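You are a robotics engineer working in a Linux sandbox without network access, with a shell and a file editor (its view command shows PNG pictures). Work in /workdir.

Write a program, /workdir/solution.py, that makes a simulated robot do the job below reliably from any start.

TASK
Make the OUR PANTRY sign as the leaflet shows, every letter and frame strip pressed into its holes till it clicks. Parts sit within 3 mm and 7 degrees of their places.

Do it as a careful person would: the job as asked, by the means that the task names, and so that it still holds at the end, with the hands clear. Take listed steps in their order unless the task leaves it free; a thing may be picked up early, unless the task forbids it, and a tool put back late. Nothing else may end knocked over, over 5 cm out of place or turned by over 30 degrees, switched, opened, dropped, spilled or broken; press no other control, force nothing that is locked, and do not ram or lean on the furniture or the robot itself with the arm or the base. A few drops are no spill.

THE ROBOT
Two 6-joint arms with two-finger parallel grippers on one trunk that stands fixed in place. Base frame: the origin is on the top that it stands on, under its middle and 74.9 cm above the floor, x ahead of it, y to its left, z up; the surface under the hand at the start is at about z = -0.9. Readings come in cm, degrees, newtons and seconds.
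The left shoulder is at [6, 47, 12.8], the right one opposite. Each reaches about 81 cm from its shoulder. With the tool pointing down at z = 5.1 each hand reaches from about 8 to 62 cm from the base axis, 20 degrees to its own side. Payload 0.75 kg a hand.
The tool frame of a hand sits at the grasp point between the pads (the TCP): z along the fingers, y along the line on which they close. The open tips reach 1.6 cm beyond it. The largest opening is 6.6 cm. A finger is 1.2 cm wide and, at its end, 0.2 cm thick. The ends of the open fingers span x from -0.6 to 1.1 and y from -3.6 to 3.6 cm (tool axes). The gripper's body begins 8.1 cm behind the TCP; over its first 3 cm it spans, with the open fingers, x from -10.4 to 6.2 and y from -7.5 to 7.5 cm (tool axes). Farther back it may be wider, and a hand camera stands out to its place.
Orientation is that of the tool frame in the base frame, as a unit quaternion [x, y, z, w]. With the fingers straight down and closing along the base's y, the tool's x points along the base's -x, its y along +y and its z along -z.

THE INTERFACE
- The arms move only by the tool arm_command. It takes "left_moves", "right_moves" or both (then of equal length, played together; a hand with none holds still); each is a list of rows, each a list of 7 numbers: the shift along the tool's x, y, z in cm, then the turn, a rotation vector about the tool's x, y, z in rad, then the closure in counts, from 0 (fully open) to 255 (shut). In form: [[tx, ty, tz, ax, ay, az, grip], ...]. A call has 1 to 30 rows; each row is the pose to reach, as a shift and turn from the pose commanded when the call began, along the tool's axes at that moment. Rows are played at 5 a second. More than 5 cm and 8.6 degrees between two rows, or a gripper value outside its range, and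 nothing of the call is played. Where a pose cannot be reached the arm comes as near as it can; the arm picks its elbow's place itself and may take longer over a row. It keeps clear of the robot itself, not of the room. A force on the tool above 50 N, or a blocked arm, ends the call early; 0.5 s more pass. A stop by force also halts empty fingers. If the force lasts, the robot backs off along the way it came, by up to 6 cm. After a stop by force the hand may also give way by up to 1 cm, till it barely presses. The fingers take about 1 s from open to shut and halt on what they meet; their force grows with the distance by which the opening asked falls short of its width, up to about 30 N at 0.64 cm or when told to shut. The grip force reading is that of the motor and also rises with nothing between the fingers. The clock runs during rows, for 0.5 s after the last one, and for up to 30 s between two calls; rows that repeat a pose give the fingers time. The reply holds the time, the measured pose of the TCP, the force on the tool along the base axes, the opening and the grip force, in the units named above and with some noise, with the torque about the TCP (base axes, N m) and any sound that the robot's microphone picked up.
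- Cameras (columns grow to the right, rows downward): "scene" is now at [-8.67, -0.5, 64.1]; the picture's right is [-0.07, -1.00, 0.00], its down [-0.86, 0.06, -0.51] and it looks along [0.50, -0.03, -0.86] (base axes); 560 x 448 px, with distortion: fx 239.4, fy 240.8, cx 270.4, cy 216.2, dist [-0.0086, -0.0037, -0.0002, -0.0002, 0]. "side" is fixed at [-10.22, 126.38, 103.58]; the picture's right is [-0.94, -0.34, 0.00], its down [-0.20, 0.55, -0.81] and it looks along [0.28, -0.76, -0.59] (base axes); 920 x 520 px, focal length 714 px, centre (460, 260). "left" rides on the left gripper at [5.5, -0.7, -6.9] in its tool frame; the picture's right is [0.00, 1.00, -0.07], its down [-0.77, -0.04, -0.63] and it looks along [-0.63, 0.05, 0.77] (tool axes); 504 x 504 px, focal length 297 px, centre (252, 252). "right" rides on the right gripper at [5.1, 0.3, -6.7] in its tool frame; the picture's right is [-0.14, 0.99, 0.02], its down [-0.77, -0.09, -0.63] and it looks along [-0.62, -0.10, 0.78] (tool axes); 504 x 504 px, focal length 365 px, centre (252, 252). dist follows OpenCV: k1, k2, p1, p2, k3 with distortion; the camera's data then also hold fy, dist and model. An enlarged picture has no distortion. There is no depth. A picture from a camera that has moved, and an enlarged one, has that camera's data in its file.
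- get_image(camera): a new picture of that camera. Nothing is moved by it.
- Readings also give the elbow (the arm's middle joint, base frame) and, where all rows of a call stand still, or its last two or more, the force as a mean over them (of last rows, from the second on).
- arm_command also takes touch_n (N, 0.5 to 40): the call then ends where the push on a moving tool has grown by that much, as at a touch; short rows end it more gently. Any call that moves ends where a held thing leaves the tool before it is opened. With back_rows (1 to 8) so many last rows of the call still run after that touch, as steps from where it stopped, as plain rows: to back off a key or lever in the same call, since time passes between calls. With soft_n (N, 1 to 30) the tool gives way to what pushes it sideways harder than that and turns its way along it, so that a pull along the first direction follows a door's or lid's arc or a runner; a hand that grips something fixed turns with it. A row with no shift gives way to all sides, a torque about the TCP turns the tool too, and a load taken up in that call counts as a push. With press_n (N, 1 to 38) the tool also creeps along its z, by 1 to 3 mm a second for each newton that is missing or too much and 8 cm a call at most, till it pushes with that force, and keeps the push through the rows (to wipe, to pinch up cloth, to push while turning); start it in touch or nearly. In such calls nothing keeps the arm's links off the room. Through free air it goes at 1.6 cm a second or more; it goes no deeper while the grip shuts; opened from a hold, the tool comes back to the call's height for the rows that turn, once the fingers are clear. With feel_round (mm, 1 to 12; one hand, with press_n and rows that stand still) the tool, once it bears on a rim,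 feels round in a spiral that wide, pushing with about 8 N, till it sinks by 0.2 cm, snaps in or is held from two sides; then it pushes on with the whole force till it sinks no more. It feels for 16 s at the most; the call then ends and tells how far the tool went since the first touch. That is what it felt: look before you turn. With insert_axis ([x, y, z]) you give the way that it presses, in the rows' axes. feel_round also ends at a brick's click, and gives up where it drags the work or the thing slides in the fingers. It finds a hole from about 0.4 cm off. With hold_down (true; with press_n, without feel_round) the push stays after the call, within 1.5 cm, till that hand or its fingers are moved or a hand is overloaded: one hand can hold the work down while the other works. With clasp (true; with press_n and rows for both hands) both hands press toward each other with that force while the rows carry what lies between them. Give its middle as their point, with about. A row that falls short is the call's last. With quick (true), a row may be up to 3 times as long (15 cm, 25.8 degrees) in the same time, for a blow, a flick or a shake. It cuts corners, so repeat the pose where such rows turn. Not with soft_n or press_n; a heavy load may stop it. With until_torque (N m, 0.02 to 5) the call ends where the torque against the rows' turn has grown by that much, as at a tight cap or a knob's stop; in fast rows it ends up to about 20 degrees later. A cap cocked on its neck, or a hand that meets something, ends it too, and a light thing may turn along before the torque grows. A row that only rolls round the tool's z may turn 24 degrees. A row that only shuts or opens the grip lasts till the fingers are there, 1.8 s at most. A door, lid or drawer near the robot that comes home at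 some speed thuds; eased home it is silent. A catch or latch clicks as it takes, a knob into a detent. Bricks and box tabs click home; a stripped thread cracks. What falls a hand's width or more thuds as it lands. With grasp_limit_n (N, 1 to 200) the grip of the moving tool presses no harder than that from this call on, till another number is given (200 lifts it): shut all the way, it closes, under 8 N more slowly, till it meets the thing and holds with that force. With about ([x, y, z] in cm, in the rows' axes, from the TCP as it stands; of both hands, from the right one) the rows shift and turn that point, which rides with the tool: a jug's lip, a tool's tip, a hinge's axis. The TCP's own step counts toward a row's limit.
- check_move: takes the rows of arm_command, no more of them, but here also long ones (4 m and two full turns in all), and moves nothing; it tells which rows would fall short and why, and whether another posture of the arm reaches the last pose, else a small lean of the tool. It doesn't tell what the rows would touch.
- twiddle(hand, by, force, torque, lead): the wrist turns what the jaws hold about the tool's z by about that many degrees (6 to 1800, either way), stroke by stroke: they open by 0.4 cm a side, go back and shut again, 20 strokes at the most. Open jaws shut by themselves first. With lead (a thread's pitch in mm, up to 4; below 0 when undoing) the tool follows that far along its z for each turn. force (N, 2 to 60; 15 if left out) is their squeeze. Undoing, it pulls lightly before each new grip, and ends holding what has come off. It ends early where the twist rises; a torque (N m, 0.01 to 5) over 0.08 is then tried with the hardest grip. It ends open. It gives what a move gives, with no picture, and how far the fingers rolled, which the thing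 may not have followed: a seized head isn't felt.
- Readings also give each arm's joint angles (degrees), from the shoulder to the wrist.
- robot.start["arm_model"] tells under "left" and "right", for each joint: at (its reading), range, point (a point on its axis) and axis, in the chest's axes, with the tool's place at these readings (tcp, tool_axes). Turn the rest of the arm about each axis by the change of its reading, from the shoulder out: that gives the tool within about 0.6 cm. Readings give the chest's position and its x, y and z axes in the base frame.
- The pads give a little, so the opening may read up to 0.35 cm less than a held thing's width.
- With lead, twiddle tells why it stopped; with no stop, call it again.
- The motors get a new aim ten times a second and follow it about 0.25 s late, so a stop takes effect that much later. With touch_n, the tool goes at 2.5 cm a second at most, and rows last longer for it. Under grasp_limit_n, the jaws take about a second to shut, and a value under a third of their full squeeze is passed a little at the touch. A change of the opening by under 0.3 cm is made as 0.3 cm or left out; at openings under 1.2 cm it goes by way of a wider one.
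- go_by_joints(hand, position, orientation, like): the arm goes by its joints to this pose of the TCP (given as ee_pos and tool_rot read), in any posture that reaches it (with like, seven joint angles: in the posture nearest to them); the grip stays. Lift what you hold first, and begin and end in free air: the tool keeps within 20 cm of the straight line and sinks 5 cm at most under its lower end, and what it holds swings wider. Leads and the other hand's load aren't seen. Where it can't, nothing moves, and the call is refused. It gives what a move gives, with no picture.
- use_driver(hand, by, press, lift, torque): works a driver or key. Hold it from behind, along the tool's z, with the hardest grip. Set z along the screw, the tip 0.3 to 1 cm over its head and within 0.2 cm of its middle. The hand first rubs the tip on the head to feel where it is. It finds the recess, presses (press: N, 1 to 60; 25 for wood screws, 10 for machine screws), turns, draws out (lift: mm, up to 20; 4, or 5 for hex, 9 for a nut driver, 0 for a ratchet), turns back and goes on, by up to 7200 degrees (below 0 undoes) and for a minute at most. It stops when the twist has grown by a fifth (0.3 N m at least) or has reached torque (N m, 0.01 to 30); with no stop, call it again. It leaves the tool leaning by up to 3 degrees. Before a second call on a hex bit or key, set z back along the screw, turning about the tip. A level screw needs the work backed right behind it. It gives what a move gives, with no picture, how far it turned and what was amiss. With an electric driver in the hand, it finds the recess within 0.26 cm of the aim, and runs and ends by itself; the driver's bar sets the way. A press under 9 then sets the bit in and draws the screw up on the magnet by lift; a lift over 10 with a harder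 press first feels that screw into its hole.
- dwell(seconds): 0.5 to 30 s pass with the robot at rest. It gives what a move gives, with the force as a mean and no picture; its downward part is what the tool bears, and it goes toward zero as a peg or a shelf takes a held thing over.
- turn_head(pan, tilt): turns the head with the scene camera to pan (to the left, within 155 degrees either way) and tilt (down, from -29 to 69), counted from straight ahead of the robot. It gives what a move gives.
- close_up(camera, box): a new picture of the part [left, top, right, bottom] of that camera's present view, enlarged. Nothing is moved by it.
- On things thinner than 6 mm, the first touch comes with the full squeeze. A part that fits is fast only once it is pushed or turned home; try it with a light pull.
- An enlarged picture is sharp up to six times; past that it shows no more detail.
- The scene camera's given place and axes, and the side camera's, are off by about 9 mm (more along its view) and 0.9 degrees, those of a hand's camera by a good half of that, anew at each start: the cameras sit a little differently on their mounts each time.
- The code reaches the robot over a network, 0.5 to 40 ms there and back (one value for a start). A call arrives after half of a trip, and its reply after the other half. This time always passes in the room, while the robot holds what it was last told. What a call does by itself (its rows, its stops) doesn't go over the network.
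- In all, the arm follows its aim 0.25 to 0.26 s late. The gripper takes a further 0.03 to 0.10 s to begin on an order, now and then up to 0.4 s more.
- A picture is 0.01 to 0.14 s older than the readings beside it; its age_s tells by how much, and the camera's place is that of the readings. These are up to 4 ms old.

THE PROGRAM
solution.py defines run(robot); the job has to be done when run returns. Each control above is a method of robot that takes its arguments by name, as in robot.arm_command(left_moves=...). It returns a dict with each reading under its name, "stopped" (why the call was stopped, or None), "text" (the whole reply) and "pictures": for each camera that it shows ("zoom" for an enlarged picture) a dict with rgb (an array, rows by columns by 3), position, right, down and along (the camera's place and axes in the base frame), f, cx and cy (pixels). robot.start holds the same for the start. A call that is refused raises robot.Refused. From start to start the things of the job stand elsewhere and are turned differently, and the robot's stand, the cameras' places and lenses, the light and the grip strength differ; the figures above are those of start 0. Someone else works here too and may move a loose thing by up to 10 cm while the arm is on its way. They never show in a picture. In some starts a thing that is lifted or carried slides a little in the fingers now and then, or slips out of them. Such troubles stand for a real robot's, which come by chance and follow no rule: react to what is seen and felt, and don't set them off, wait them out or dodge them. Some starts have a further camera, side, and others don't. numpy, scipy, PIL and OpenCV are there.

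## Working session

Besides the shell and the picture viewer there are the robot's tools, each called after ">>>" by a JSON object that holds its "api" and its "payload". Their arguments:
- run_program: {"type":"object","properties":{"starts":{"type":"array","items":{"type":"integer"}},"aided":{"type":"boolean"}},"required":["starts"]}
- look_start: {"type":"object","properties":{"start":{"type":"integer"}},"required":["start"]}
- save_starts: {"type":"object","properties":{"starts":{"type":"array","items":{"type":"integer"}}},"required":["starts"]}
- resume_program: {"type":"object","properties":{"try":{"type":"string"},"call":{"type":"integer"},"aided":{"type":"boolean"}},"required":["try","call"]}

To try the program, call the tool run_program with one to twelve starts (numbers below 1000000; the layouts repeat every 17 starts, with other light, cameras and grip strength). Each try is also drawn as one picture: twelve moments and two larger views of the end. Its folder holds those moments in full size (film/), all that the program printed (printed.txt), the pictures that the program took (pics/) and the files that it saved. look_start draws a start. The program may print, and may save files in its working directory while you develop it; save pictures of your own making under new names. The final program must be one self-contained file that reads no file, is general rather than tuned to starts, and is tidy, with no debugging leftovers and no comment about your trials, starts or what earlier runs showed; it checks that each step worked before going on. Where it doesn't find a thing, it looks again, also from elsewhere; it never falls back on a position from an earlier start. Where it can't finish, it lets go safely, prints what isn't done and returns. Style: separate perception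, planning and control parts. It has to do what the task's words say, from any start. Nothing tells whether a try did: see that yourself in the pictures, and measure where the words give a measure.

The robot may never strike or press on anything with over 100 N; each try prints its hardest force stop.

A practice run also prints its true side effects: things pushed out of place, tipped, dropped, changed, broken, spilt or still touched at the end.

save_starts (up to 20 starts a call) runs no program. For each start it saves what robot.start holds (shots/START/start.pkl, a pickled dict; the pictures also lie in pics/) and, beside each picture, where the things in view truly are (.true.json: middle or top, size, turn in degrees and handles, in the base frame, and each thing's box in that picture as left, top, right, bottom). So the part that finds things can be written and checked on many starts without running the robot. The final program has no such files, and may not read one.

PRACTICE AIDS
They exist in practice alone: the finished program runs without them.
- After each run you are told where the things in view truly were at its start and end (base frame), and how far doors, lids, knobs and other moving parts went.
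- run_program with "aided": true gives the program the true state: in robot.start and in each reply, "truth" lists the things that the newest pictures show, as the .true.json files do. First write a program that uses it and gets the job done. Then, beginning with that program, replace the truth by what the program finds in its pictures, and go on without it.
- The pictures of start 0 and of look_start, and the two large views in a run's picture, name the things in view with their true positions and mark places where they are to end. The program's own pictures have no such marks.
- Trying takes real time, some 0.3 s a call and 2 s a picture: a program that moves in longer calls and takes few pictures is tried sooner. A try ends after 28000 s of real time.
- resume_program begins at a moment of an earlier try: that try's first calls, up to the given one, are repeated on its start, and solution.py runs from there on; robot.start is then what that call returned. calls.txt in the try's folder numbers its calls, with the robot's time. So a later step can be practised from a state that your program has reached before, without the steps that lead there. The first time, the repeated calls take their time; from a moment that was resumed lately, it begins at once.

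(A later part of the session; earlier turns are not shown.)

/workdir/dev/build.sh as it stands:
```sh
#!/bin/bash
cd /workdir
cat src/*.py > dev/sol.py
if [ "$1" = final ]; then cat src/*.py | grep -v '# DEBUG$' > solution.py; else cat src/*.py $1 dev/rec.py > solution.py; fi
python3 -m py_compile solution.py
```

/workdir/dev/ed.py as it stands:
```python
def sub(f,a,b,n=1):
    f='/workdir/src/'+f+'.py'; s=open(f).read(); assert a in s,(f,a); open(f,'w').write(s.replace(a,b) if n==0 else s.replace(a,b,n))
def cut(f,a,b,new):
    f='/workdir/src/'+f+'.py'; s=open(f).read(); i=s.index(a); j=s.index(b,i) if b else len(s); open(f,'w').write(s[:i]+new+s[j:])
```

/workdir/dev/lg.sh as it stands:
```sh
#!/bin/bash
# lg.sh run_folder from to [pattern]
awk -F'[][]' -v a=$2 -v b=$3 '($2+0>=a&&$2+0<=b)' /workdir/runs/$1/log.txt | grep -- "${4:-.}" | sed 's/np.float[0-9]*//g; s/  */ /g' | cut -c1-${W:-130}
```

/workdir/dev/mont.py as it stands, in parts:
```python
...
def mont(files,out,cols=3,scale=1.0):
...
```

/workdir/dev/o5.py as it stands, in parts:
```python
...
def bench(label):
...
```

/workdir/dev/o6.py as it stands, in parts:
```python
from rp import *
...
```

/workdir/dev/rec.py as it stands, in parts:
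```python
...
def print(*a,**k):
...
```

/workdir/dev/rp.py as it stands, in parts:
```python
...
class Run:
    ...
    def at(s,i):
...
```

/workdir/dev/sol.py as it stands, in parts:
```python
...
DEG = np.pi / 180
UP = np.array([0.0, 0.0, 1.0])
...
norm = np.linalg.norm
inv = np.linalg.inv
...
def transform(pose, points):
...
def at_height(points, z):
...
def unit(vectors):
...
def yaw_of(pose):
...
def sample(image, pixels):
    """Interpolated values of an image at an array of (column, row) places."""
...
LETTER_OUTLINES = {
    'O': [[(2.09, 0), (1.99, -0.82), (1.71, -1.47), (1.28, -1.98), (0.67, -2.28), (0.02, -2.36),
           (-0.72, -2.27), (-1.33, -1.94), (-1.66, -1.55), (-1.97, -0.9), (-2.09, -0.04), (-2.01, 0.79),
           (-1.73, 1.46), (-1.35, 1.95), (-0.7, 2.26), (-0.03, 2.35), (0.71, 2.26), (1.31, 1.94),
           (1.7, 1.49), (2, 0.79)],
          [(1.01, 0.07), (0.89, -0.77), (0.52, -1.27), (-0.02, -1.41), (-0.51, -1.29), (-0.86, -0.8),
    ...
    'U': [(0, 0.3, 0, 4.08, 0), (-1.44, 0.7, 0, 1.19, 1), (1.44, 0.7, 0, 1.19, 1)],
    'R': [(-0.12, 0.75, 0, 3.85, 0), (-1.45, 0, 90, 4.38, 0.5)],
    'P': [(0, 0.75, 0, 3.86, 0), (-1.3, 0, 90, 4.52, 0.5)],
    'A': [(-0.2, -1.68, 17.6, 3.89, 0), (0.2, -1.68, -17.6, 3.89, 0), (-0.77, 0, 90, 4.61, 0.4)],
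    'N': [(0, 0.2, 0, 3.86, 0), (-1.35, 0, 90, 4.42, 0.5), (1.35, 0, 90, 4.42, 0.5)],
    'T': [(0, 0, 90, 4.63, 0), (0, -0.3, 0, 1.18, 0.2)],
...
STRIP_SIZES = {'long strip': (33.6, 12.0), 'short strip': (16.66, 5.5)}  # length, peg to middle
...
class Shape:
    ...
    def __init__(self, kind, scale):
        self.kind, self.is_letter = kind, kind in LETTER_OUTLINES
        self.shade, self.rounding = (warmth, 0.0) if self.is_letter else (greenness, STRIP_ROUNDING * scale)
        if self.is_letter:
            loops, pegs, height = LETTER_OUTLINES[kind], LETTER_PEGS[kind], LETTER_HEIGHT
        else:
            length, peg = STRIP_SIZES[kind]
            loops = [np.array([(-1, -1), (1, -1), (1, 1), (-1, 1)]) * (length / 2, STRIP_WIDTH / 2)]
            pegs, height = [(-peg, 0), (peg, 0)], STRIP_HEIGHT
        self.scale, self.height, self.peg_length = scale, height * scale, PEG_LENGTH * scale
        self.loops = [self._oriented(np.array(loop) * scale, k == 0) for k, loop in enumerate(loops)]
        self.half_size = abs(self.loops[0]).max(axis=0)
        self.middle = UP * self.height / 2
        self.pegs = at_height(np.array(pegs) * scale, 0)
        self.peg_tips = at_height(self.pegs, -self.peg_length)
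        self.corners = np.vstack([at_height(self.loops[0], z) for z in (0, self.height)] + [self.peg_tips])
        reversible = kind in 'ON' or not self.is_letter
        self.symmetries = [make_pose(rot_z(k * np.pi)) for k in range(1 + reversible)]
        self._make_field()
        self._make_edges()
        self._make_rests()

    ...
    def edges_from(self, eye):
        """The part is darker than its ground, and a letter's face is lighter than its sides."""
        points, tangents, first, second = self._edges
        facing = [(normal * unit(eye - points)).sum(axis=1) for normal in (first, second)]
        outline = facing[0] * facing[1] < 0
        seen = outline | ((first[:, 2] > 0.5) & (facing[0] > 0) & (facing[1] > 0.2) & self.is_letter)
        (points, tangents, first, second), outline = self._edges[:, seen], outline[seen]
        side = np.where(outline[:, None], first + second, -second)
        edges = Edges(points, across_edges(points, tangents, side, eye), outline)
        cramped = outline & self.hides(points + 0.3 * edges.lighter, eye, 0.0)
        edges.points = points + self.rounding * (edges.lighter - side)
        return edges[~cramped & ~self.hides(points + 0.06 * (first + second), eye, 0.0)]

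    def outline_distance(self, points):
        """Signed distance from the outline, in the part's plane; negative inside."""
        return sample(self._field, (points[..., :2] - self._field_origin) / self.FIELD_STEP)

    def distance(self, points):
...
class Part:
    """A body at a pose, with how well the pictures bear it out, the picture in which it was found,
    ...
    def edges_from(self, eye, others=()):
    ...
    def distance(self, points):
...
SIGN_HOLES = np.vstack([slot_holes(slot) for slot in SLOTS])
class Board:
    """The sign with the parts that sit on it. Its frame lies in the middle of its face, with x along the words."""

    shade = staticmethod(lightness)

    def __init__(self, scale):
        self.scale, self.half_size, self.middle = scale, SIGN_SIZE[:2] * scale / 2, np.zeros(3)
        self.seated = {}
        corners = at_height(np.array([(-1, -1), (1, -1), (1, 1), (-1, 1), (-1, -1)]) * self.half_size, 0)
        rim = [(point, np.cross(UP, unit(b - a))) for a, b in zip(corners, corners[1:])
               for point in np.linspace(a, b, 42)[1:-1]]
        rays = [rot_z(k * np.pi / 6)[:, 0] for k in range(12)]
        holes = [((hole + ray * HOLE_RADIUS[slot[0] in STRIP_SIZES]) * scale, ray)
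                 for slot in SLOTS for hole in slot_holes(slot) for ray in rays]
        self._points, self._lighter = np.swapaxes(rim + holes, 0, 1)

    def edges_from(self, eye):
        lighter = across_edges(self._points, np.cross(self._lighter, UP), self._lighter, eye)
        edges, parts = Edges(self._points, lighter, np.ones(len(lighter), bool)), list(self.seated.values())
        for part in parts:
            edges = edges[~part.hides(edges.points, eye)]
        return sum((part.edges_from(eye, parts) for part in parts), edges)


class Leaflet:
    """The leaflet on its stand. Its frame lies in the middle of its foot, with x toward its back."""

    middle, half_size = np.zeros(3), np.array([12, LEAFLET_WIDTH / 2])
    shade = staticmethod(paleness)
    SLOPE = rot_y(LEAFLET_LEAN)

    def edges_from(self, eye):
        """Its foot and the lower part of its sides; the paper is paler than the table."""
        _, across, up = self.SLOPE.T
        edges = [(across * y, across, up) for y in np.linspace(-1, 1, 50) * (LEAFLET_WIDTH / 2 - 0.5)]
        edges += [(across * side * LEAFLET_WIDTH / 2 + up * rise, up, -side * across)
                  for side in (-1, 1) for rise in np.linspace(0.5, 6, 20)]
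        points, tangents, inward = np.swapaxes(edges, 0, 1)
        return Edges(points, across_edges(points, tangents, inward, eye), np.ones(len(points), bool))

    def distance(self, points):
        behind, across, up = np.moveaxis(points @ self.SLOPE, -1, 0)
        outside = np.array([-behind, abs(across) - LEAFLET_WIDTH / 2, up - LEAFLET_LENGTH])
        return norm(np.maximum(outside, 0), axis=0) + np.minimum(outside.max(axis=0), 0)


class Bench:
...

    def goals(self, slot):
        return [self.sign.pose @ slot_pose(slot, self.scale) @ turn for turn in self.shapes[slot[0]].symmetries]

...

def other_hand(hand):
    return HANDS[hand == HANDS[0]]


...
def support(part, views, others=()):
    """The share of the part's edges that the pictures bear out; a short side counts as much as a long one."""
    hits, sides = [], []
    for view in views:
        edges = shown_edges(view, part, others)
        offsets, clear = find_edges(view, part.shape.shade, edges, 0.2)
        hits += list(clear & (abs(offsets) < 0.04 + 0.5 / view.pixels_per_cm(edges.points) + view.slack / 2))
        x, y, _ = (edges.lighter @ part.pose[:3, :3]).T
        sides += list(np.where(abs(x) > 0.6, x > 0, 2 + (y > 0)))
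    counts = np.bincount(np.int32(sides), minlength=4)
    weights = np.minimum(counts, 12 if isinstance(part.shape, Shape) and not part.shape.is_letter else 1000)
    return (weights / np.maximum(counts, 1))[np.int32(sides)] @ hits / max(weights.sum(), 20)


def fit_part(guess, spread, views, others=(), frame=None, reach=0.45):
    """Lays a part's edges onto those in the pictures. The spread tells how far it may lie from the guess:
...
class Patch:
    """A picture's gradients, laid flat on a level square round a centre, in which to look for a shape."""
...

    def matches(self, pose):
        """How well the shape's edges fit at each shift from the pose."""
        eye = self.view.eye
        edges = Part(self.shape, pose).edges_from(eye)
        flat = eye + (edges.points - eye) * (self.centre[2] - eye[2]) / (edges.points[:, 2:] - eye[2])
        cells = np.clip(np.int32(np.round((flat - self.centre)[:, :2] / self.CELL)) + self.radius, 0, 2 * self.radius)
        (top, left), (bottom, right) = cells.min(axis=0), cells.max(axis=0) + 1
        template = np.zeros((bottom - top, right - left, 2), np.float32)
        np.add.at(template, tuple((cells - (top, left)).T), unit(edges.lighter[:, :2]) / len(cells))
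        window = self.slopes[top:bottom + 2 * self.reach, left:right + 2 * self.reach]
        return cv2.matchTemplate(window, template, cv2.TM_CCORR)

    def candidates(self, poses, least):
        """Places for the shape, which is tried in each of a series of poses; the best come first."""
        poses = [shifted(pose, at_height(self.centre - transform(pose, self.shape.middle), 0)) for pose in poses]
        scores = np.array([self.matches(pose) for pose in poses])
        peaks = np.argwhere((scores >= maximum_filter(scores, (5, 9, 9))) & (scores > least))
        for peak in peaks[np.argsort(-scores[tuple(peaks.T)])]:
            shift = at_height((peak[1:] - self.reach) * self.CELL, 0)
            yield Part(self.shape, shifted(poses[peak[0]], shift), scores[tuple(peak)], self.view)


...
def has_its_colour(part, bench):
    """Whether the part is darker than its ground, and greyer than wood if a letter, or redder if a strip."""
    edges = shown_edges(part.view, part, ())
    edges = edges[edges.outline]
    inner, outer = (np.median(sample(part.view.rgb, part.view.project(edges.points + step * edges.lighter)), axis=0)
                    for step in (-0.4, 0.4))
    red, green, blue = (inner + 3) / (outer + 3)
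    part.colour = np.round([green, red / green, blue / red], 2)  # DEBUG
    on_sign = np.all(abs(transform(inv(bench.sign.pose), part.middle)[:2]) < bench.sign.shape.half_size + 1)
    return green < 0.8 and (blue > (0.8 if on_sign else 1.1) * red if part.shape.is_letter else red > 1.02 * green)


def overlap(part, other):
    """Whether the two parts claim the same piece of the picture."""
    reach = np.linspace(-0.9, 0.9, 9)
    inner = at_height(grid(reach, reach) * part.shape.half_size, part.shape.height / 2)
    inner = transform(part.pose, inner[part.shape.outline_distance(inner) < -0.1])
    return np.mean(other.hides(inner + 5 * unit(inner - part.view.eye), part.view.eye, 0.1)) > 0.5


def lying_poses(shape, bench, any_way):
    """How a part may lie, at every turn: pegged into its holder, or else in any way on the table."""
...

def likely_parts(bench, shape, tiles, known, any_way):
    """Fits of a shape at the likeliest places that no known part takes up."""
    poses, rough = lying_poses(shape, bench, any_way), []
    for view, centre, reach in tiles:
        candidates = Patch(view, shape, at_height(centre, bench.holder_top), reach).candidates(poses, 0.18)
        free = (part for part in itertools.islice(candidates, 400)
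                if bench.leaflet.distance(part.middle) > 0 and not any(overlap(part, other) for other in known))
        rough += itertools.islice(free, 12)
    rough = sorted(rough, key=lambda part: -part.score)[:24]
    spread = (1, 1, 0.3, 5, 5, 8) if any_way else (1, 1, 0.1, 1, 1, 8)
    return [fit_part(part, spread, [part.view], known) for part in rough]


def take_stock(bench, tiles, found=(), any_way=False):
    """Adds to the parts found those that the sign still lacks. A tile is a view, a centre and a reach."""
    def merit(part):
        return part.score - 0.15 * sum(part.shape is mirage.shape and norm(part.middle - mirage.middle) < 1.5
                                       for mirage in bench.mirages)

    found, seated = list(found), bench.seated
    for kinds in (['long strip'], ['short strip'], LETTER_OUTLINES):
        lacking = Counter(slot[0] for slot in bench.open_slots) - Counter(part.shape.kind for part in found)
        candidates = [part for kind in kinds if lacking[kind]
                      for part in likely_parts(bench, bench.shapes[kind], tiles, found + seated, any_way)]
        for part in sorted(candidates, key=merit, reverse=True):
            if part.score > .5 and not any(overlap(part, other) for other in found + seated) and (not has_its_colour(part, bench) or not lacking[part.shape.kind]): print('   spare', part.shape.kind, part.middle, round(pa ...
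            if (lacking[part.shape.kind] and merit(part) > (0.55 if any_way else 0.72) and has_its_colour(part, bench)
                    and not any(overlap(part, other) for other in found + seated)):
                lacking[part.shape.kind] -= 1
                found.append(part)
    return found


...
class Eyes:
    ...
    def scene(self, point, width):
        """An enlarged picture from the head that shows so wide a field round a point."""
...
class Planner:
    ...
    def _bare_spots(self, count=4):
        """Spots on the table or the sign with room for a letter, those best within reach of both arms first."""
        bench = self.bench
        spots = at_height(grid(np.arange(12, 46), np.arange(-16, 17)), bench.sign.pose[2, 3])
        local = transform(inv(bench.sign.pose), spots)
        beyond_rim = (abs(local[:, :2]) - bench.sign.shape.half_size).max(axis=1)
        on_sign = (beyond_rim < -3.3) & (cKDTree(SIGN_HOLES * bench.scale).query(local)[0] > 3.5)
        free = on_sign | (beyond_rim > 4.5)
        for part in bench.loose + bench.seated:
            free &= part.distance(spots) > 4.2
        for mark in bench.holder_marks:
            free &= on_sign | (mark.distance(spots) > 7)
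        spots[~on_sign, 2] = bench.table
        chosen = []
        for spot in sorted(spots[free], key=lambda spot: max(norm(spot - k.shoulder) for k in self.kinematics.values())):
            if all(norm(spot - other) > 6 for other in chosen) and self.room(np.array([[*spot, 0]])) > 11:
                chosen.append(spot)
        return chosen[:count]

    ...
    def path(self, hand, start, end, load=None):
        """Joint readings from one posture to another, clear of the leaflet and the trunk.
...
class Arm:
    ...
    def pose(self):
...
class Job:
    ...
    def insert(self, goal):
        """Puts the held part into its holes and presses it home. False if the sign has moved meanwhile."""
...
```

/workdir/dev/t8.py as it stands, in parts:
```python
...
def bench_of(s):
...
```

View /workdir/dev/a.jpg

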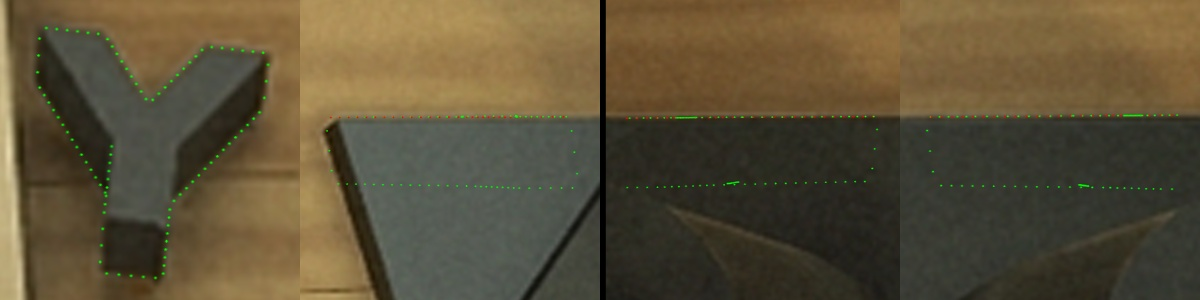

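```bash
cd /workdir && cat > /tmp/e.py <<'EOF'
import sys; sys.path.insert(0,'/workdir/dev')
from ed import *
sub('11_kit',"(facing[0] > 0) & (facing[1] > 0.2) & self.is_letter)","(np.minimum(*facing) > 0.2) & self.is_letter)")
cut('31_parts','    def matches(self, pose):','    def candidates(','''    def _matches(self, edges):
        """How well the edges fit at each shift."""
        eye = self.view.eye
        flat = eye + (edges.points - eye) * (self.centre[2] - eye[2]) / (edges.points[:, 2:] - eye[2])
        cells = np.clip(np.int32(np.round((flat - self.centre)[:, :2] / self.CELL)) + self.radius, 0, 2 * self.radius)
        (top, left), (bottom, right) = cells.min(axis=0), cells.max(axis=0) + 1
        template = np.zeros((bottom - top, right - left, 2), np.float32)
        np.add.at(template, tuple((cells - (top, left)).T), unit(edges.lighter[:, :2]) / len(cells))
        window = self.slopes[top:bottom + 2 * self.reach, left:right + 2 * self.reach]
        return cv2.matchTemplate(window, template, cv2.TM_CCORR)

    def matches(self, pose):
        """How well the shape fits at each shift from the pose; a strip has to fit along both its sides."""
        edges = Part(self.shape, pose).edges_from(self.view.eye)
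        if not self.shape.is_strip:
            return self._matches(edges)
        left = edges.lighter @ np.cross(UP, pose[:3, 0]) > 0
        return np.minimum(self._matches(edges[left]), self._matches(edges[~left]))

''')
sub('11_kit',"self.kind, self.is_letter = kind, kind in LETTER_OUTLINES","self.kind, self.is_letter, self.is_strip = kind, kind in LETTER_OUTLINES, kind in STRIP_SIZES")
sub('11_kit',"    shade = staticmethod(lightness)\n","    shade, is_strip = staticmethod(lightness), False\n")
sub('11_kit',"    shade = staticmethod(paleness)\n","    shade, is_strip = staticmethod(paleness), False\n")
sub('31_parts',"12 if isinstance(part.shape, Shape) and not part.shape.is_letter else 1000","12 if part.shape.is_strip else 1000")
cut('31_parts','    red, green, blue = (inner + 3)','def overlap(','''    red, green, blue = (inner + 3) / (outer + 3)
    darker = part.shape.shade(inner) < 0.88 * part.shape.shade(outer)
    part.colour = np.round([part.shape.shade(inner) / part.shape.shade(outer), red / green, blue / red], 2)  # DEBUG
    if part.shape.is_strip:
        return darker and red > 1.02 * green
    return darker and blue > (0.8 if bench.beyond_rim(part.middle) < 1 else 1.1) * red


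''')
sub('11_kit',"    def goals(self, slot):",'''    def beyond_rim(self, points):
        """How far points lie outside the sign's outline; negative inside."""
        return (abs(transform(inv(self.sign.pose), points)[..., :2]) - self.sign.shape.half_size).max(axis=-1)

    def goals(self, slot):''')
cut('31_parts','def likely_parts(','def take_stock(','''def likely_parts(bench, shape, tiles, known, any_way):
    """Fits of a shape at the likeliest places that nothing else takes up."""
    def is_free(part):
        return (bench.leaflet.distance(part.middle) > 0 and not on_arm_plate(part.middle)
                and not any(overlap(part, other) for other in known))

    poses, rough = lying_poses(shape, bench, any_way), []
    for view, centre, reach in tiles:
        candidates = Patch(view, shape, at_height(centre, bench.holder_top), reach).candidates(poses, 0.14)
        rough += itertools.islice(filter(is_free, itertools.islice(candidates, 400)), 12)
    fits = []
    for part in sorted(rough, key=lambda part: -part.score)[:24]:
        tilt = 0.1 if part.pose[2, 2] < -0.9 else 5 if any_way else 1
        fits.append(fit_part(part, (1, 1, 0.3 if any_way else 0.1, tilt, tilt, 8), [part.view], known))
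    return fits


''')
sub('20_robot','def other_hand(hand):','''def on_arm_plate(point):
    return point[0] < 17 and 36 < abs(point[1]) < 58


def other_hand(hand):''')
sub('31_parts',"(0.55 if any_way else 0.72)","(0.6 if any_way else 0.72)")
sub('10_kitdata',"(-1.45, 0, 90, 4.38, 0.5)","(-1.45, 0, 90, 4.48, 0.5)")
sub('10_kitdata',"(-1.35, 0, 90, 4.42, 0.5), (1.35, 0, 90, 4.42, 0.5)","(-1.35, 0, 90, 4.52, 0.5), (1.35, 0, 90, 4.52, 0.5)")
EOF
python3 /tmp/e.py && dev/build.sh && (python3 dev/o6.py 9_3 10_0 10_2 10_6 | grep -v spare) & (cd /workdir; sleep 3; python3 dev/o6.py 10_7 10_8 10_16 | grep -v spare); wait; cd /workdir; W=200 dev/lg.sh 010_start6 215 240 | grep -v "home\|down\|press" | head -30; python3 dev/t8.py 7 10 12 16 6
```

```text
10_7 13 l1.00 l1.00 s1.00 s1.00 A0.97 N0.97 U0.96 T0.94 O0.94 Y0.93 P0.92 R0.88 R0.87 31s L 1.4 S 1.33 g 0.54
10_8 13 l1.00 l1.00 s1.00 s0.90(!1.3 0) Y0.98 O0.96 T0.96 U0.94 N0.92 P0.90 A0.89 R0.89 R0.87 31s L 1.35 S 1.18 g 0.51
10_16 13 l1.00 l1.00 s1.00 s1.00 N0.97 A0.96 O0.96 U0.95 T0.94 P0.92 R0.90 R0.88 Y0.87 33s L 1.34 S 1.17 g 0.6
9_3 13 l1.00 l1.00 s1.00 s1.00 Y0.97 O0.95 U0.94 T0.93 P0.90 N0.89 A0.88 R0.87 R0.86 30s L 1.21 S 1.09 g 0.63
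10_0 13 l1.00 l0.95 s1.00 s1.00 Y0.97 U0.96 O0.94 T0.94 N0.94 P0.92 R0.89 A0.88 R0.87 30s L 1.26 S 1.26 g 0.58
10_2 13 l1.00 l1.00 s1.00 s1.00 N0.99 U0.97 Y0.97 O0.96 T0.95 P0.93 R0.90 R0.89 A0.87 29s L 1.34 S 1.37 g 0.46
10_6 13 l1.00 s1.00 s1.00 N0.97 A0.97 U0.97 O0.96 Y0.96 T0.95 P0.92 R0.90 R0.88 *l0.79 44s L 1.33 S 1.15 g 0.74
[221] !! ['heard: snap'] None
[224] ===== ('R', 7.075, -3.675, 0) 324.5
[224] route insert left 1.5 4.151867981765949 [ 0.26 -0. -0.97]
[226] sides R 0.83 [41.08 26.09 0.03] [-0.01 0. 1. ]
[226] hover 0.81 [-0.01 0. 0. 0.02 0.02 -0.06]
[232] grasp [-0.04 -0.04 -0.03] [-0.01 -0.06 -0.02] 0.6 0.018132018234051195 [-3.81 1.58 0.47]
[236] sign 0.96 [ 0. -0. -0. 0. -0. -0.] 0.77 [-0.03 -0.01 0.02 -0.04 0.09 -0.03]
[236] load 0.91 [-0.2 0.01 0.11 0.16 -4.81 1.12]
[236] Setback: a pose is out of reach of the left hand
[237] ===== ('R', 7.075, -3.675, 0) 343.7
[237] Setback: a pose is out of reach of the left hand
[238] ===== ('R', 7.075, -3.675, 0) 344.9
[238] Setback: a pose is out of reach of the left hand
[239] ===== ('R', 7.075, -3.675, 0) 346.1
[239] Setback: a pose is out of reach of the left hand
[240] ===== ('R', 7.075, -3.675, 0) 347.3
[240] Setback: a pose is out of reach of the left hand
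7 U:l45/4 R:r45/3 O:NONE A:l30/1 N:l30/3 P:NONE R:l15/1 T:l30/2 Y:l15/1 l:r0/0 l:r0/0 s:r0/1 s:r0/1 3
10 U:l30/3 R:NONE O:NONE A:l30/1 N:l30/2 P:NONE R:l15/1 T:l15/1 Y:l15/1 l:r0/0 l:r0/0 s:r0/1 s:r90H/10 9
12 U:l30/2 R:l45/4 O:NONE A:l30/1 N:l15/2 P:NONE R:l15/1 T:l15/1 Y:l0/0 l:r0/0 l:r0/0 s:r15/5(room 0.9) s:r0/1 4
16 U:l15/1 R:l30/2 O:l15/1 A:l30/1 N:l30/1 P:l15/1 R:NONE T:NONE Y:NONE l:r15/0 l:r0/0 s:r0/1 s:r15/6(room 0.6) 4
6 U:l15/2 R:l30/2 O:l15/1 A:l0/0 N:l0/1 P:l15/0 R:l15/2 T:l15/0 Y:l30/2 l:r15/2 l:r0/1 s:r45/5 s:r0/0 4
```

```bash
cd /workdir && cat > dev/p4.py <<'EOF'
from t8 import *
from mont import mont
ims=[]
for s in (7,10,12,16):
    b,P=bench_of(s); print(s,b.sign.pose[:3,3],yaw_of(b.sign.pose)/DEG,P._bare_spots(), b.leaflet.pose[:2,3])
    im=cv2.imread(f'shots/{s}/pics/000_scene.png') if os.path.exists(f'shots/{s}/pics/000_scene.png') else cv2.imread(glob.glob(f'shots/{s}/pics/*scene.png')[0])
    ims.append(im[130:400,60:500])
for k,sh in b.shapes.items(): print(k,[(round(np.degrees(np.arccos(r[2,2]))),round(m/DEG,1)) for r,m in sh.rests])
mont(ims,'dev/a.jpg',2,1.7)
EOF
python3 dev/p4.py
```

```text
7 [ 31.3 -15.8   1.2] -177.0 [] [51.551 -6.232]
10 [ 31.1 -11.8   1. ] 173.0 [] [51.35  2.  ]
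12 [34.5 -9.4  0.8] 173.0 [] [52.35  2.  ]
16 [36.3 -8.   0.7] 2.0 [] [55.756 -2.137]
O [(20, np.float64(19.5)), (20, np.float64(19.7)), (90, np.float64(7.0)), (90, np.float64(6.4)), (90, np.float64(6.0)), (90, np.float64(7.6)), (90, np.float64(7.5)), (90, np.float64(6.0)), (90, np.float64(6.8)), (90, np.float64(8.4)), (180, np.float64(71.3))]
U [(20, np.float64(16.4)), (14, np.float64(17.6)), (90, np.float64(18.8)), (90, np.float64(19.1)), (90, np.float64(16.3)), (90, np.float64(7.0)), (180, np.float64(70.9)), (90, np.float64(6.9))]
R [(64, np.float64(4.5)), (16, np.float64(16.3)), (19, np.float64(18.1)), (90, np.float64(21.5)), (90, np.float64(18.6)), (90, np.float64(16.8)), (180, np.float64(68.5)), (90, np.float64(13.1)), (90, np.float64(7.4))]
P [(16, np.float64(30.9)), (28, np.float64(13.0)), (90, np.float64(24.1)), (90, np.float64(20.5)), (90, np.float64(6.3)), (90, np.float64(6.2)), (180, np.float64(65.9)), (90, np.float64(22.2))]
A [(62, np.float64(4.2)), (39, np.float64(6.3)), (13, np.float64(34.4)), (90, np.float64(18.4)), (90, np.float64(28.2)), (90, np.float64(28.1)), (90, np.float64(12.8)), (180, np.float64(61.8))]
N [(65, np.float64(5.5)), (15, np.float64(15.6)), (65, np.float64(4.8)), (15, np.float64(15.1)), (90, np.float64(17.6)), (90, np.float64(20.0)), (90, np.float64(19.9)), (180, np.float64(70.0)), (90, np.float64(17.5))]
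T [(63, np.float64(4.5)), (42, np.float64(6.2)), (13, np.float64(38.1)), (90, np.float64(24.1)), (90, np.float64(22.2)), (180, np.float64(65.9)), (90, np.float64(11.0)), (90, np.float64(24.0))]
Y [(62, np.float64(7.0)), (58, np.float64(4.9)), (14, np.float64(34.6)), (90, np.float64(20.6)), (90, np.float64(27.2)), (90, np.float64(10.2)), (180, np.float64(62.6)), (90, np.float64(27.4))]
long strip [(90, np.float64(48.3)), (180, np.float64(41.5)), (90, np.float64(48.5))]
short strip [(90, np.float64(48.3)), (180, np.float64(41.5)), (90, np.float64(48.5))]
```

View /workdir/dev/a.jpg

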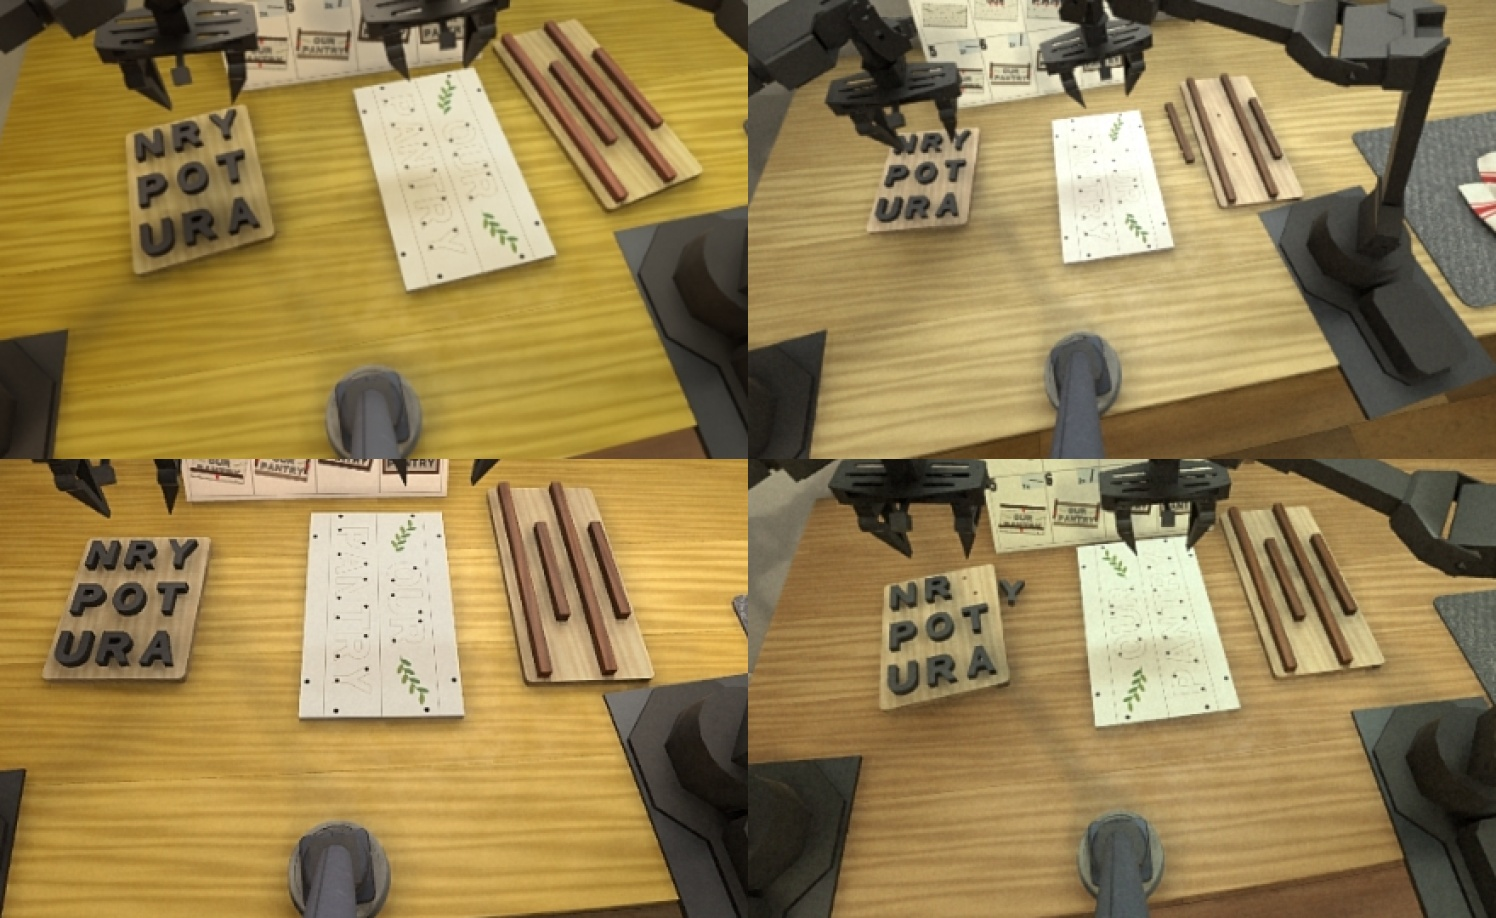

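```bash
cd /workdir && cat > /tmp/e.py <<'EOF'
import sys; sys.path.insert(0,'/workdir/dev')
from ed import *
sub('11_kit',"        return sample(self._field, (points[..., :2] - self._field_origin) / self.FIELD_STEP)\n",
"""        beyond = norm(np.maximum(abs(points[..., :2]) + self._field_origin, 0), axis=-1)
        return sample(self._field, (points[..., :2] - self._field_origin) / self.FIELD_STEP) + beyond
""")
cut('40_planning',"        local = transform(inv(bench.sign.pose), spots)\n","        free = on_sign","""        beyond_rim, holes = bench.beyond_rim(spots), transform(bench.sign.pose, SIGN_HOLES * bench.scale)
        on_sign = (beyond_rim < -3.3) & (cKDTree(holes).query(spots)[0] > 3.5)
""")
EOF
python3 /tmp/e.py && dev/build.sh && python3 dev/p4.py | head -4;  python3 dev/t8.py 7 10 12 16 & python3 dev/t8.py 0 1 2 3 4 5 6 8 9 11 13 14 15; wait
```

```text
7 [ 31.3 -15.8   1.2] -177.0 [array([16.   ,  0.   , -0.123]), array([23.   ,  0.   , -0.123]), array([30.   ,  0.   , -0.123]), array([15.   ,  6.   , -0.123])] [51.551 -6.232]
10 [ 31.1 -11.8   1. ] 173.0 [array([17.   ,  4.   , -0.215]), array([25.   ,  3.   , -0.215]), array([33.   ,  2.   , -0.215]), array([13.   ,  9.   , -0.215])] [51.35  2.  ]
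12 [34.5 -9.4  0.8] 173.0 [array([14.   ,  8.   , -0.527]), array([22.   ,  7.   , -0.527]), array([21. , -8. ,  0.8]), array([30.   ,  6.   , -0.527])] [52.35  2.  ]
16 [36.3 -8.   0.7] 2.0 [array([26. , -1. ,  0.7]), array([33. , -1. ,  0.7]), array([15.   ,  7.   , -0.697]), array([22. , -6. ,  0.7])] [55.756 -2.137]
7 U:l45/4 R:r45/3 O:l0S/8 A:l30/1 N:l30/3 P:l0S/7 R:l15/1 T:l30/2 Y:l15/1 l:r0/0 l:r0/0 s:r0/1 s:r0/1 10
10 U:l30/3 R:l0S/8 O:l0S/8 A:l30/1 N:l30/2 P:l0S/7 R:l15/1 T:l15/1 Y:l15/1 l:r0/0 l:r0/0 s:r0/1 s:r90H/10 18
12 U:l30/2 R:l45/4 O:l0S/8 A:l30/1 N:l15/2 P:l0S/7 R:l15/1 T:l15/1 Y:l0/0 l:r0/0 l:r0/0 s:r15/5(room 0.9) s:r0/1 7
16 U:l15/1 R:l30/2 O:l15/1 A:l30/1 N:l30/1 P:l15/1 R:l0S/7 T:l0S/7 Y:l0S/7 l:r15/0 l:r0/0 s:r0/1 s:r15/6(room 0.6) 9
0 U:l15/2 R:l15/1 O:l30/2 A:l15/1 N:l0/1 P:l30/2 R:l0/0 T:l0/1 Y:l0/0 l:r0/0 l:r30/2 s:r15/2 s:r0/1 3
1 U:l0/0 R:l0/1 O:l0/1 A:l15/1 N:l15/1 P:l0/0 R:l15/1 T:l15/1 Y:l45/4 l:r30/1 l:r0/0 s:r0/1 s:r15/3(room 1.5) 3
2 U:l45/4 R:l30/2 O:l15/1 A:l0/0 N:l15/1 P:l15/0 R:l30/2 T:l15/1 Y:l45/3 l:r0/2 l:r0/1 s:r15/1 s:r0/0 3
3 U:l15/1 R:l0/1 O:l15/1 A:l0/0 N:l0/1 P:l15/1 R:l0/0 T:l0/0 Y:l0/0 l:r0/0 l:r45/3 s:r15/2 s:r0/1 3
4 U:l15/1 R:l15/1 O:l0/0 A:l0/0 N:l0/1 P:l0/0 R:l30/2 T:l15/0 Y:l15S/7 l:r0/1 l:r0/1 s:r45H/14 s:r0/0 10
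5 U:l0/1 R:l0/1 O:l0/1 A:l30/2 N:l0/1 P:l30/3 R:l0/1 T:l0/1 Y:l0/1 l:r0/2 l:r15/2 s:r0/0 s:r45H/14 9
6 U:l15/2 R:l30/2 O:l15/1 A:l0/0 N:l0/1 P:l15/0 R:l15/2 T:l15/0 Y:l30/2 l:r15/2 l:r0/1 s:r45/5 s:r0/0 3
8 U:l0/0 R:l0/1 O:l0/0 A:l0/0 N:l0/1 P:l15/0 R:l15/0 T:l0/0 Y:l15/1 l:r15/1 l:r0/1 s:r90H/10 s:r0/0 9
9 U:l15/1 R:l0/1 O:l15/1 A:l0/0 N:l0/1 P:l15/1 R:l0/0 T:l0/0 Y:l0/0 l:r0/0 l:r15/1 s:r0/1 s:r90H/10 9
11 U:l0/1 R:l15/1 O:l0/0 A:l15/1 N:l15/1 P:l15/1 R:l30/2 T:l30/1 Y:l45/3 l:r0/1 l:r0/1 s:r0/0 s:r90H/22 9
13 U:l0/1 R:l0/1 O:l0/0 A:l0/0 N:l0/1 P:l15/0 R:l0/0 T:l0/0 Y:l15/0 l:r15/2 l:r0/1 s:r90H/10 s:r0/0 8
14 U:l15/2 R:l0/1 O:l0/0 A:l15/1 N:l15/0 P:l15/2 R:l0/1 T:l0/1 Y:l0/1 l:r15/2 l:r0/1 s:r0/0 s:r45H/13 9
15 U:l0/0 R:l0/1 O:l0/1 A:l0/0 N:l0/1 P:l0/0 R:l0/0 T:l0/0 Y:l15/1 l:r45H/14 l:r0/0 s:r15/1 s:r90H/15 15
```

```bash
cd /workdir && cat dev/stats.py | head -30; python3 dev/stats.py 9 10 | cut -c1-220; W=170 dev/lg.sh 010_start2 0 2000 | awk '/short strip/{c++} c>=1' | grep -v "home\|press" | head -70
```

```text
import sys,re,glob
for d in sorted(sum([glob.glob('/workdir/runs/%03d_*'%int(a)) for a in sys.argv[1:]],[])):
    out=[];last=None
    def flush():
        global last
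        if last is not None: out.append('%.2f'%last if last>.33 else '+'); last=None
    for l in open(d+'/log.txt'):
        if '=====' in l: flush(); out.append('|'+l.split("'")[1][0])
        elif ' down ' in l and 'set down' not in l:
            v=[float(x) for x in re.findall(r'-?\d+\.\d*',l.split('[')[2])]
            if ' down 0.7' in l: flush()
            last=(v[2]+v[5])/2
    flush(); print(d[-12:],' '.join(out).replace('0.','.'))
s/009_start3 |U .63 .66 + |R + |O .73 + |A + |N + |P + |R + |T + |Y + |l .59 + |l |l .68 + |s + |s .60 +
s/010_start0 |U .62 .62 .62 + |R .71 .72 .59 .67 .67 .66 + |O .66 .74 + |A + |N + |P .64 .58 .56 .64 .62 .57 + |R |R + |T + |Y + |l .58 + |l + |s .46 + |s |s 2.56 2.52 |s |s |s
/010_start16 |U + |R |R + |O + |A + |N + |P .71 + |R |R |R |R |R |R
s/010_start2 |U + |R + |O + |A + |N + |P .74 + |R + |T + |Y .40 + |l + |l + |s 1.40 1.29 1.14 + |s |s 2.42 2.40 2.45 2.43 2.40 |s 2.42 2.41 2.42 2.44 2.37 2.39 2.41 2.38 2.35
s/010_start6 |U + |R + |O + |A + |N + |P + |R |R |R |R |R |R
s/010_start7 |U + |R + |O |O |O |O |O |O
s/010_start8 |U + |R + |O + |A + |N + |P + |R + |T + |Y + |l .42 + |l + |l + |l + |s + |s +
[367] ===== ('short strip', -16, 0, 90) 526.6
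[372] pegs [((1.0), (0.0)), ((0.09), (0.09)), ((-1.0), (0.04)), ((-0.09), (0.02))]
[372] sides short strip 0.89 [ 39.62 -41.47 -0.12] [-0.01 -0.09 1. ]
[377] pegs [((1.0), (0.0)), ((0.08), (0.08)), ((-1.0), (0.04)), ((-0.08), (0.03))]
[377] sides short strip 0.9 [ 38.74 -33.44 -0.14] [-0.01 -0.08 1. ]
[377] route insert right 1.1 1.5390057058234454 [ 0.26 0. -0.97]
[379] hover 1.0 [ 0.21 -0.05 0.02 0.01 -0.02 0.22]
[385] grasp [0.06 0.03 0.02] [ 0.04 0.03 -0.03] 0.6 -0.07900570582344546 [-0.87 -0.19 2.6 ]
[389] sign 0.91 [ 0.11 0.1 -0. 0. 0. -0.21] 0.85 [-0.07 0.02 0.04 0.07 0.02 0.27]
[389] load 0.73 [ 0.06 -0. 0.1 -0.36 -1.4 -0.06]
[392] slide (-0.4, (1.7813814190513761), 3.2) [-0.19 0.15 2.05 0.1 2.86 -0.01] [-0.2 0.5 1.3]
[393] slide (0.1, (1.731381419051376), 3.2) [ 0.08 -0.02 1.6 0.02 3.36 0.04] [ -5.4 -11.1 -0.4]
[394] slide (0.2, (1.5813814190513762), 2) [ 0.27 0.18 1.41 0.21 1.98 -0.02] [ 3.9 9.4 -0.7]
[395] slide (0.2, (1.3313814190513762), 0) [ 0.23 0.2 1.51 0.35 -0.22 -0.05] [ 4.8 13.5 2.2]
[397] down 0.7 [0.2 0.24 1.35 0.21 0.21 1.44] [-1.4 -4.9 4.7]
[405] slide (-0.4, (1.7813814190513761), 3.2) [-0.47 0.03 1.34 -0.01 3.18 0.22] [ 3.9 11.5 -0.4]
[406] slide (0.1, (1.731381419051376), 3.2) [-0.02 0.02 1.77 0.03 3.19 -0.02] [ -6. -10.6 -0.1]
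[407] slide (0.2, (1.5813814190513762), 2) [ 0.27 -0.02 1.74 0.22 2.08 0.08] [ 1.2 1.7 -2.2]
[408] slide (0.2, (1.3313814190513762), 0) [ 0.25 0.13 1.68 0.42 -0. -0.01] [ 6. 14.1 -0.4]
[410] down 0.7 [-0.02 0.12 1.27 -0.02 0.13 1.3 ] [-2.9 -5.6 5. ]
[415] sign 0.9 [-0.01 0.01 0. 0. -0. 0.05] 0.83 [-0.05 -0.03 0.04 0.04 0.02 0.25]
[415] load 0.74 [-0.01 -0. -0.07 -0.82 2.23 -0.03]
[418] slide (-0.4, (1.7813814190513761), 3.2) [-0.47 -0.06 1.31 -0.24 3.46 -0.15] [-2.2 -6.8 -0.3]
[419] slide (0.1, (1.731381419051376), 3.2) [ 0.04 -0.2 1.41 -0.04 3.17 -0.09] [ -4.2 -10.3 -0.2]
[420] slide (0.2, (1.5813814190513762), 2) [0.22 0.11 1.88 0.32 1.88 0.12] [ 5.6 13.6 -0.5]
[421] slide (0.2, (1.3313814190513762), 0) [ 0.21 0.07 1.57 0.37 -0.18 -0.09] [ 4.9 12.8 -0.5]
[423] down 0.7 [0.19 0.2 1.11 0.19 0.19 1.16] [-3.8 -8.7 6.2]
[427] slide (-0.4, (1.7813814190513761), 3.2) [-0.38 0.02 1.56 -0.06 3.21 -0.21] [1.6 2.3 0.8]
[428] slide (0.1, (1.731381419051376), 3.2) [ 0.05 -0.15 1.64 -0.2 3.2 -0.14] [ -4.6 -10.3 -1.1]
[429] slide (0.2, (1.5813814190513762), 2) [0.08 0.11 1.93 0.3 1.89 0.11] [ 5. 13.3 0. ]
[430] slide (0.2, (1.3313814190513762), 0) [ 0.22 -0.08 1.66 0.23 -0.08 0.07] [ 2.8 6.1 -1.5]
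[432] down 0.7 [0.12 0.08 0.84 0.13 0.02 0.87] [2.9 5.7 0.4]
[433] down 0.45 [ 0.16 0.02 0.45 0.17 -0.04 0.5 ] [1.5 2.4 1.8]
[434] down 0.2 [ 0.13 -0. 0.24 0.14 -0.07 0.26] [-2.5 -8.5 1. ]
[435] down -0.1 [ 0.15 0.04 -0.03 0.15 0.04 0.01] [-0.8 -2.1 4.2]
[460] Setback: the short strip does not click
[463] ===== ('short strip', -16, 0, 90) 663.2
[465] sign 0.8969957081545065 [-0.01 0.03 0. 0. -0. 0. ]
[467] stock s[ 38.7 -33.5]1.00 s[ 25.3 -11.5]0.81
[472] pegs [((1.0), (0.0)), ((0.08), (0.03)), ((-1.0), (0.04)), ((-0.08), (0.03))]
[472] sides short strip 0.89 [ 38.71 -33.46 -0.19] [-0.01 -0.08 1. ]
[477] pegs [((0.96), (0.0)), ((0.29), (0.03)), ((-0.96), (0.14)), ((-0.29), (0.05))]
[477] sides short strip 0.67 [ 24.86 -12.29 1.13] [-0.01 0.31 -0.95]
[477] route hand over left 18.5 1.5390057058234454 [-0.26 0. 0.97]
[481] hover 0.47 [ 0.24 0.01 0. -0. 0. -0.12]
[481] Setback: the short strip is not where it was
[482] ===== ('short strip', -16, 0, 90) 709.8
[484] sign 0.8987124463519314 [-0. -0. 0. 0. -0. 0.]
[486] stock s[ 38.7 -33.5]1.00 s[ 26.7 -19.7]0.71
[491] pegs [((1.0), (0.0)), ((0.08), (0.03)), ((-1.0), (0.04)), ((-0.08), (0.03))]
[491] sides short strip 0.86 [ 38.72 -33.47 -0.2 ] [-0.01 -0.08 1. ]
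[496] pegs [((0.96), (0.0)), ((0.28), (0.04)), ((-0.96), (0.14)), ((-0.28), (0.05))]
[496] sides short strip 0.56 [ 26.73 -19.78 0.05] [ 0.01 0.27 -0.96]
[496] route insert right 1.2 1.5390057058234454 [ 0.26 0. -0.97]
[499] hover 1.0 [ 0.32 -0.03 0.02 0.01 -0.03 0.2 ]
[505] grasp [ 0.05 -0.02 0.05] [-0.03 0.11 -0.01] 0.6 -0.10900570582344549 [-0.7 -0.27 3.09]
[509] sign 0.89 [ 0.01 -0.01 -0. 0. -0. -0.02] 0.84 [-0.06 -0.02 0.06 0.05 0.03 0.24]
[509] load 0.79 [ 0.59 0.01 0.23 -1. -1.82 0.06]
[512] slide (-0.4, (1.7813814190513761), 3.2) [-0.33 0.19 2.48 0.85 2.77 0.27] [0.2 0.8 6.2]
[513] slide (0.1, (1.731381419051376), 3.2) [-0.01 0.27 2.35 0.61 2.97 0.05] [ -5.6 -11. 0.7]
[514] slide (0.2, (1.5813814190513762), 2) [0.07 0.31 2.35 0.77 1.73 0.21] [ 4.2 10.9 3.7]
[515] slide (0.2, (1.3313814190513762), 0) [ 0.14 0.38 2.52 1.01 -0.43 0.58] [3.7 9.7 6. ]
[517] down 0.7 [0.17 0.42 2.33 0.16 0.47 2.51] [-2.6 -5.2 13.4]
[521] slide (-0.4, (1.7813814190513761), 3.2) [-0.31 0.12 2.29 0.4 2.72 0.03] [ 1.9 4.9 10.9]
[522] slide (0.1, (1.731381419051376), 3.2) [-0.05 0.33 2.3 0.29 2.9 0.17] [ -5.3 -10.5 2.4]
[523] slide (0.2, (1.5813814190513762), 2) [0.02 0.36 2.31 0.85 1.82 0.44] [ 2.6 7.9 -0.2]
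[524] slide (0.2, (1.3313814190513762), 0) [ 0.1 0.52 2.46 1.16 -0.43 0.68] [2.2 9.5 6.5]
[526] down 0.7 [0.08 0.46 2.31 0.07 0.5 2.48] [ 0.3 0.2 15.3]
[531] sign 0.89 [ 0.01 0. -0. 0. 0. -0.02] 0.84 [-0.04 -0.03 0.04 0.04 0.02 0.16]
[531] load 0.71 [ 0.05 -0.01 0.09 -0.48 -0.8 0.12]
```

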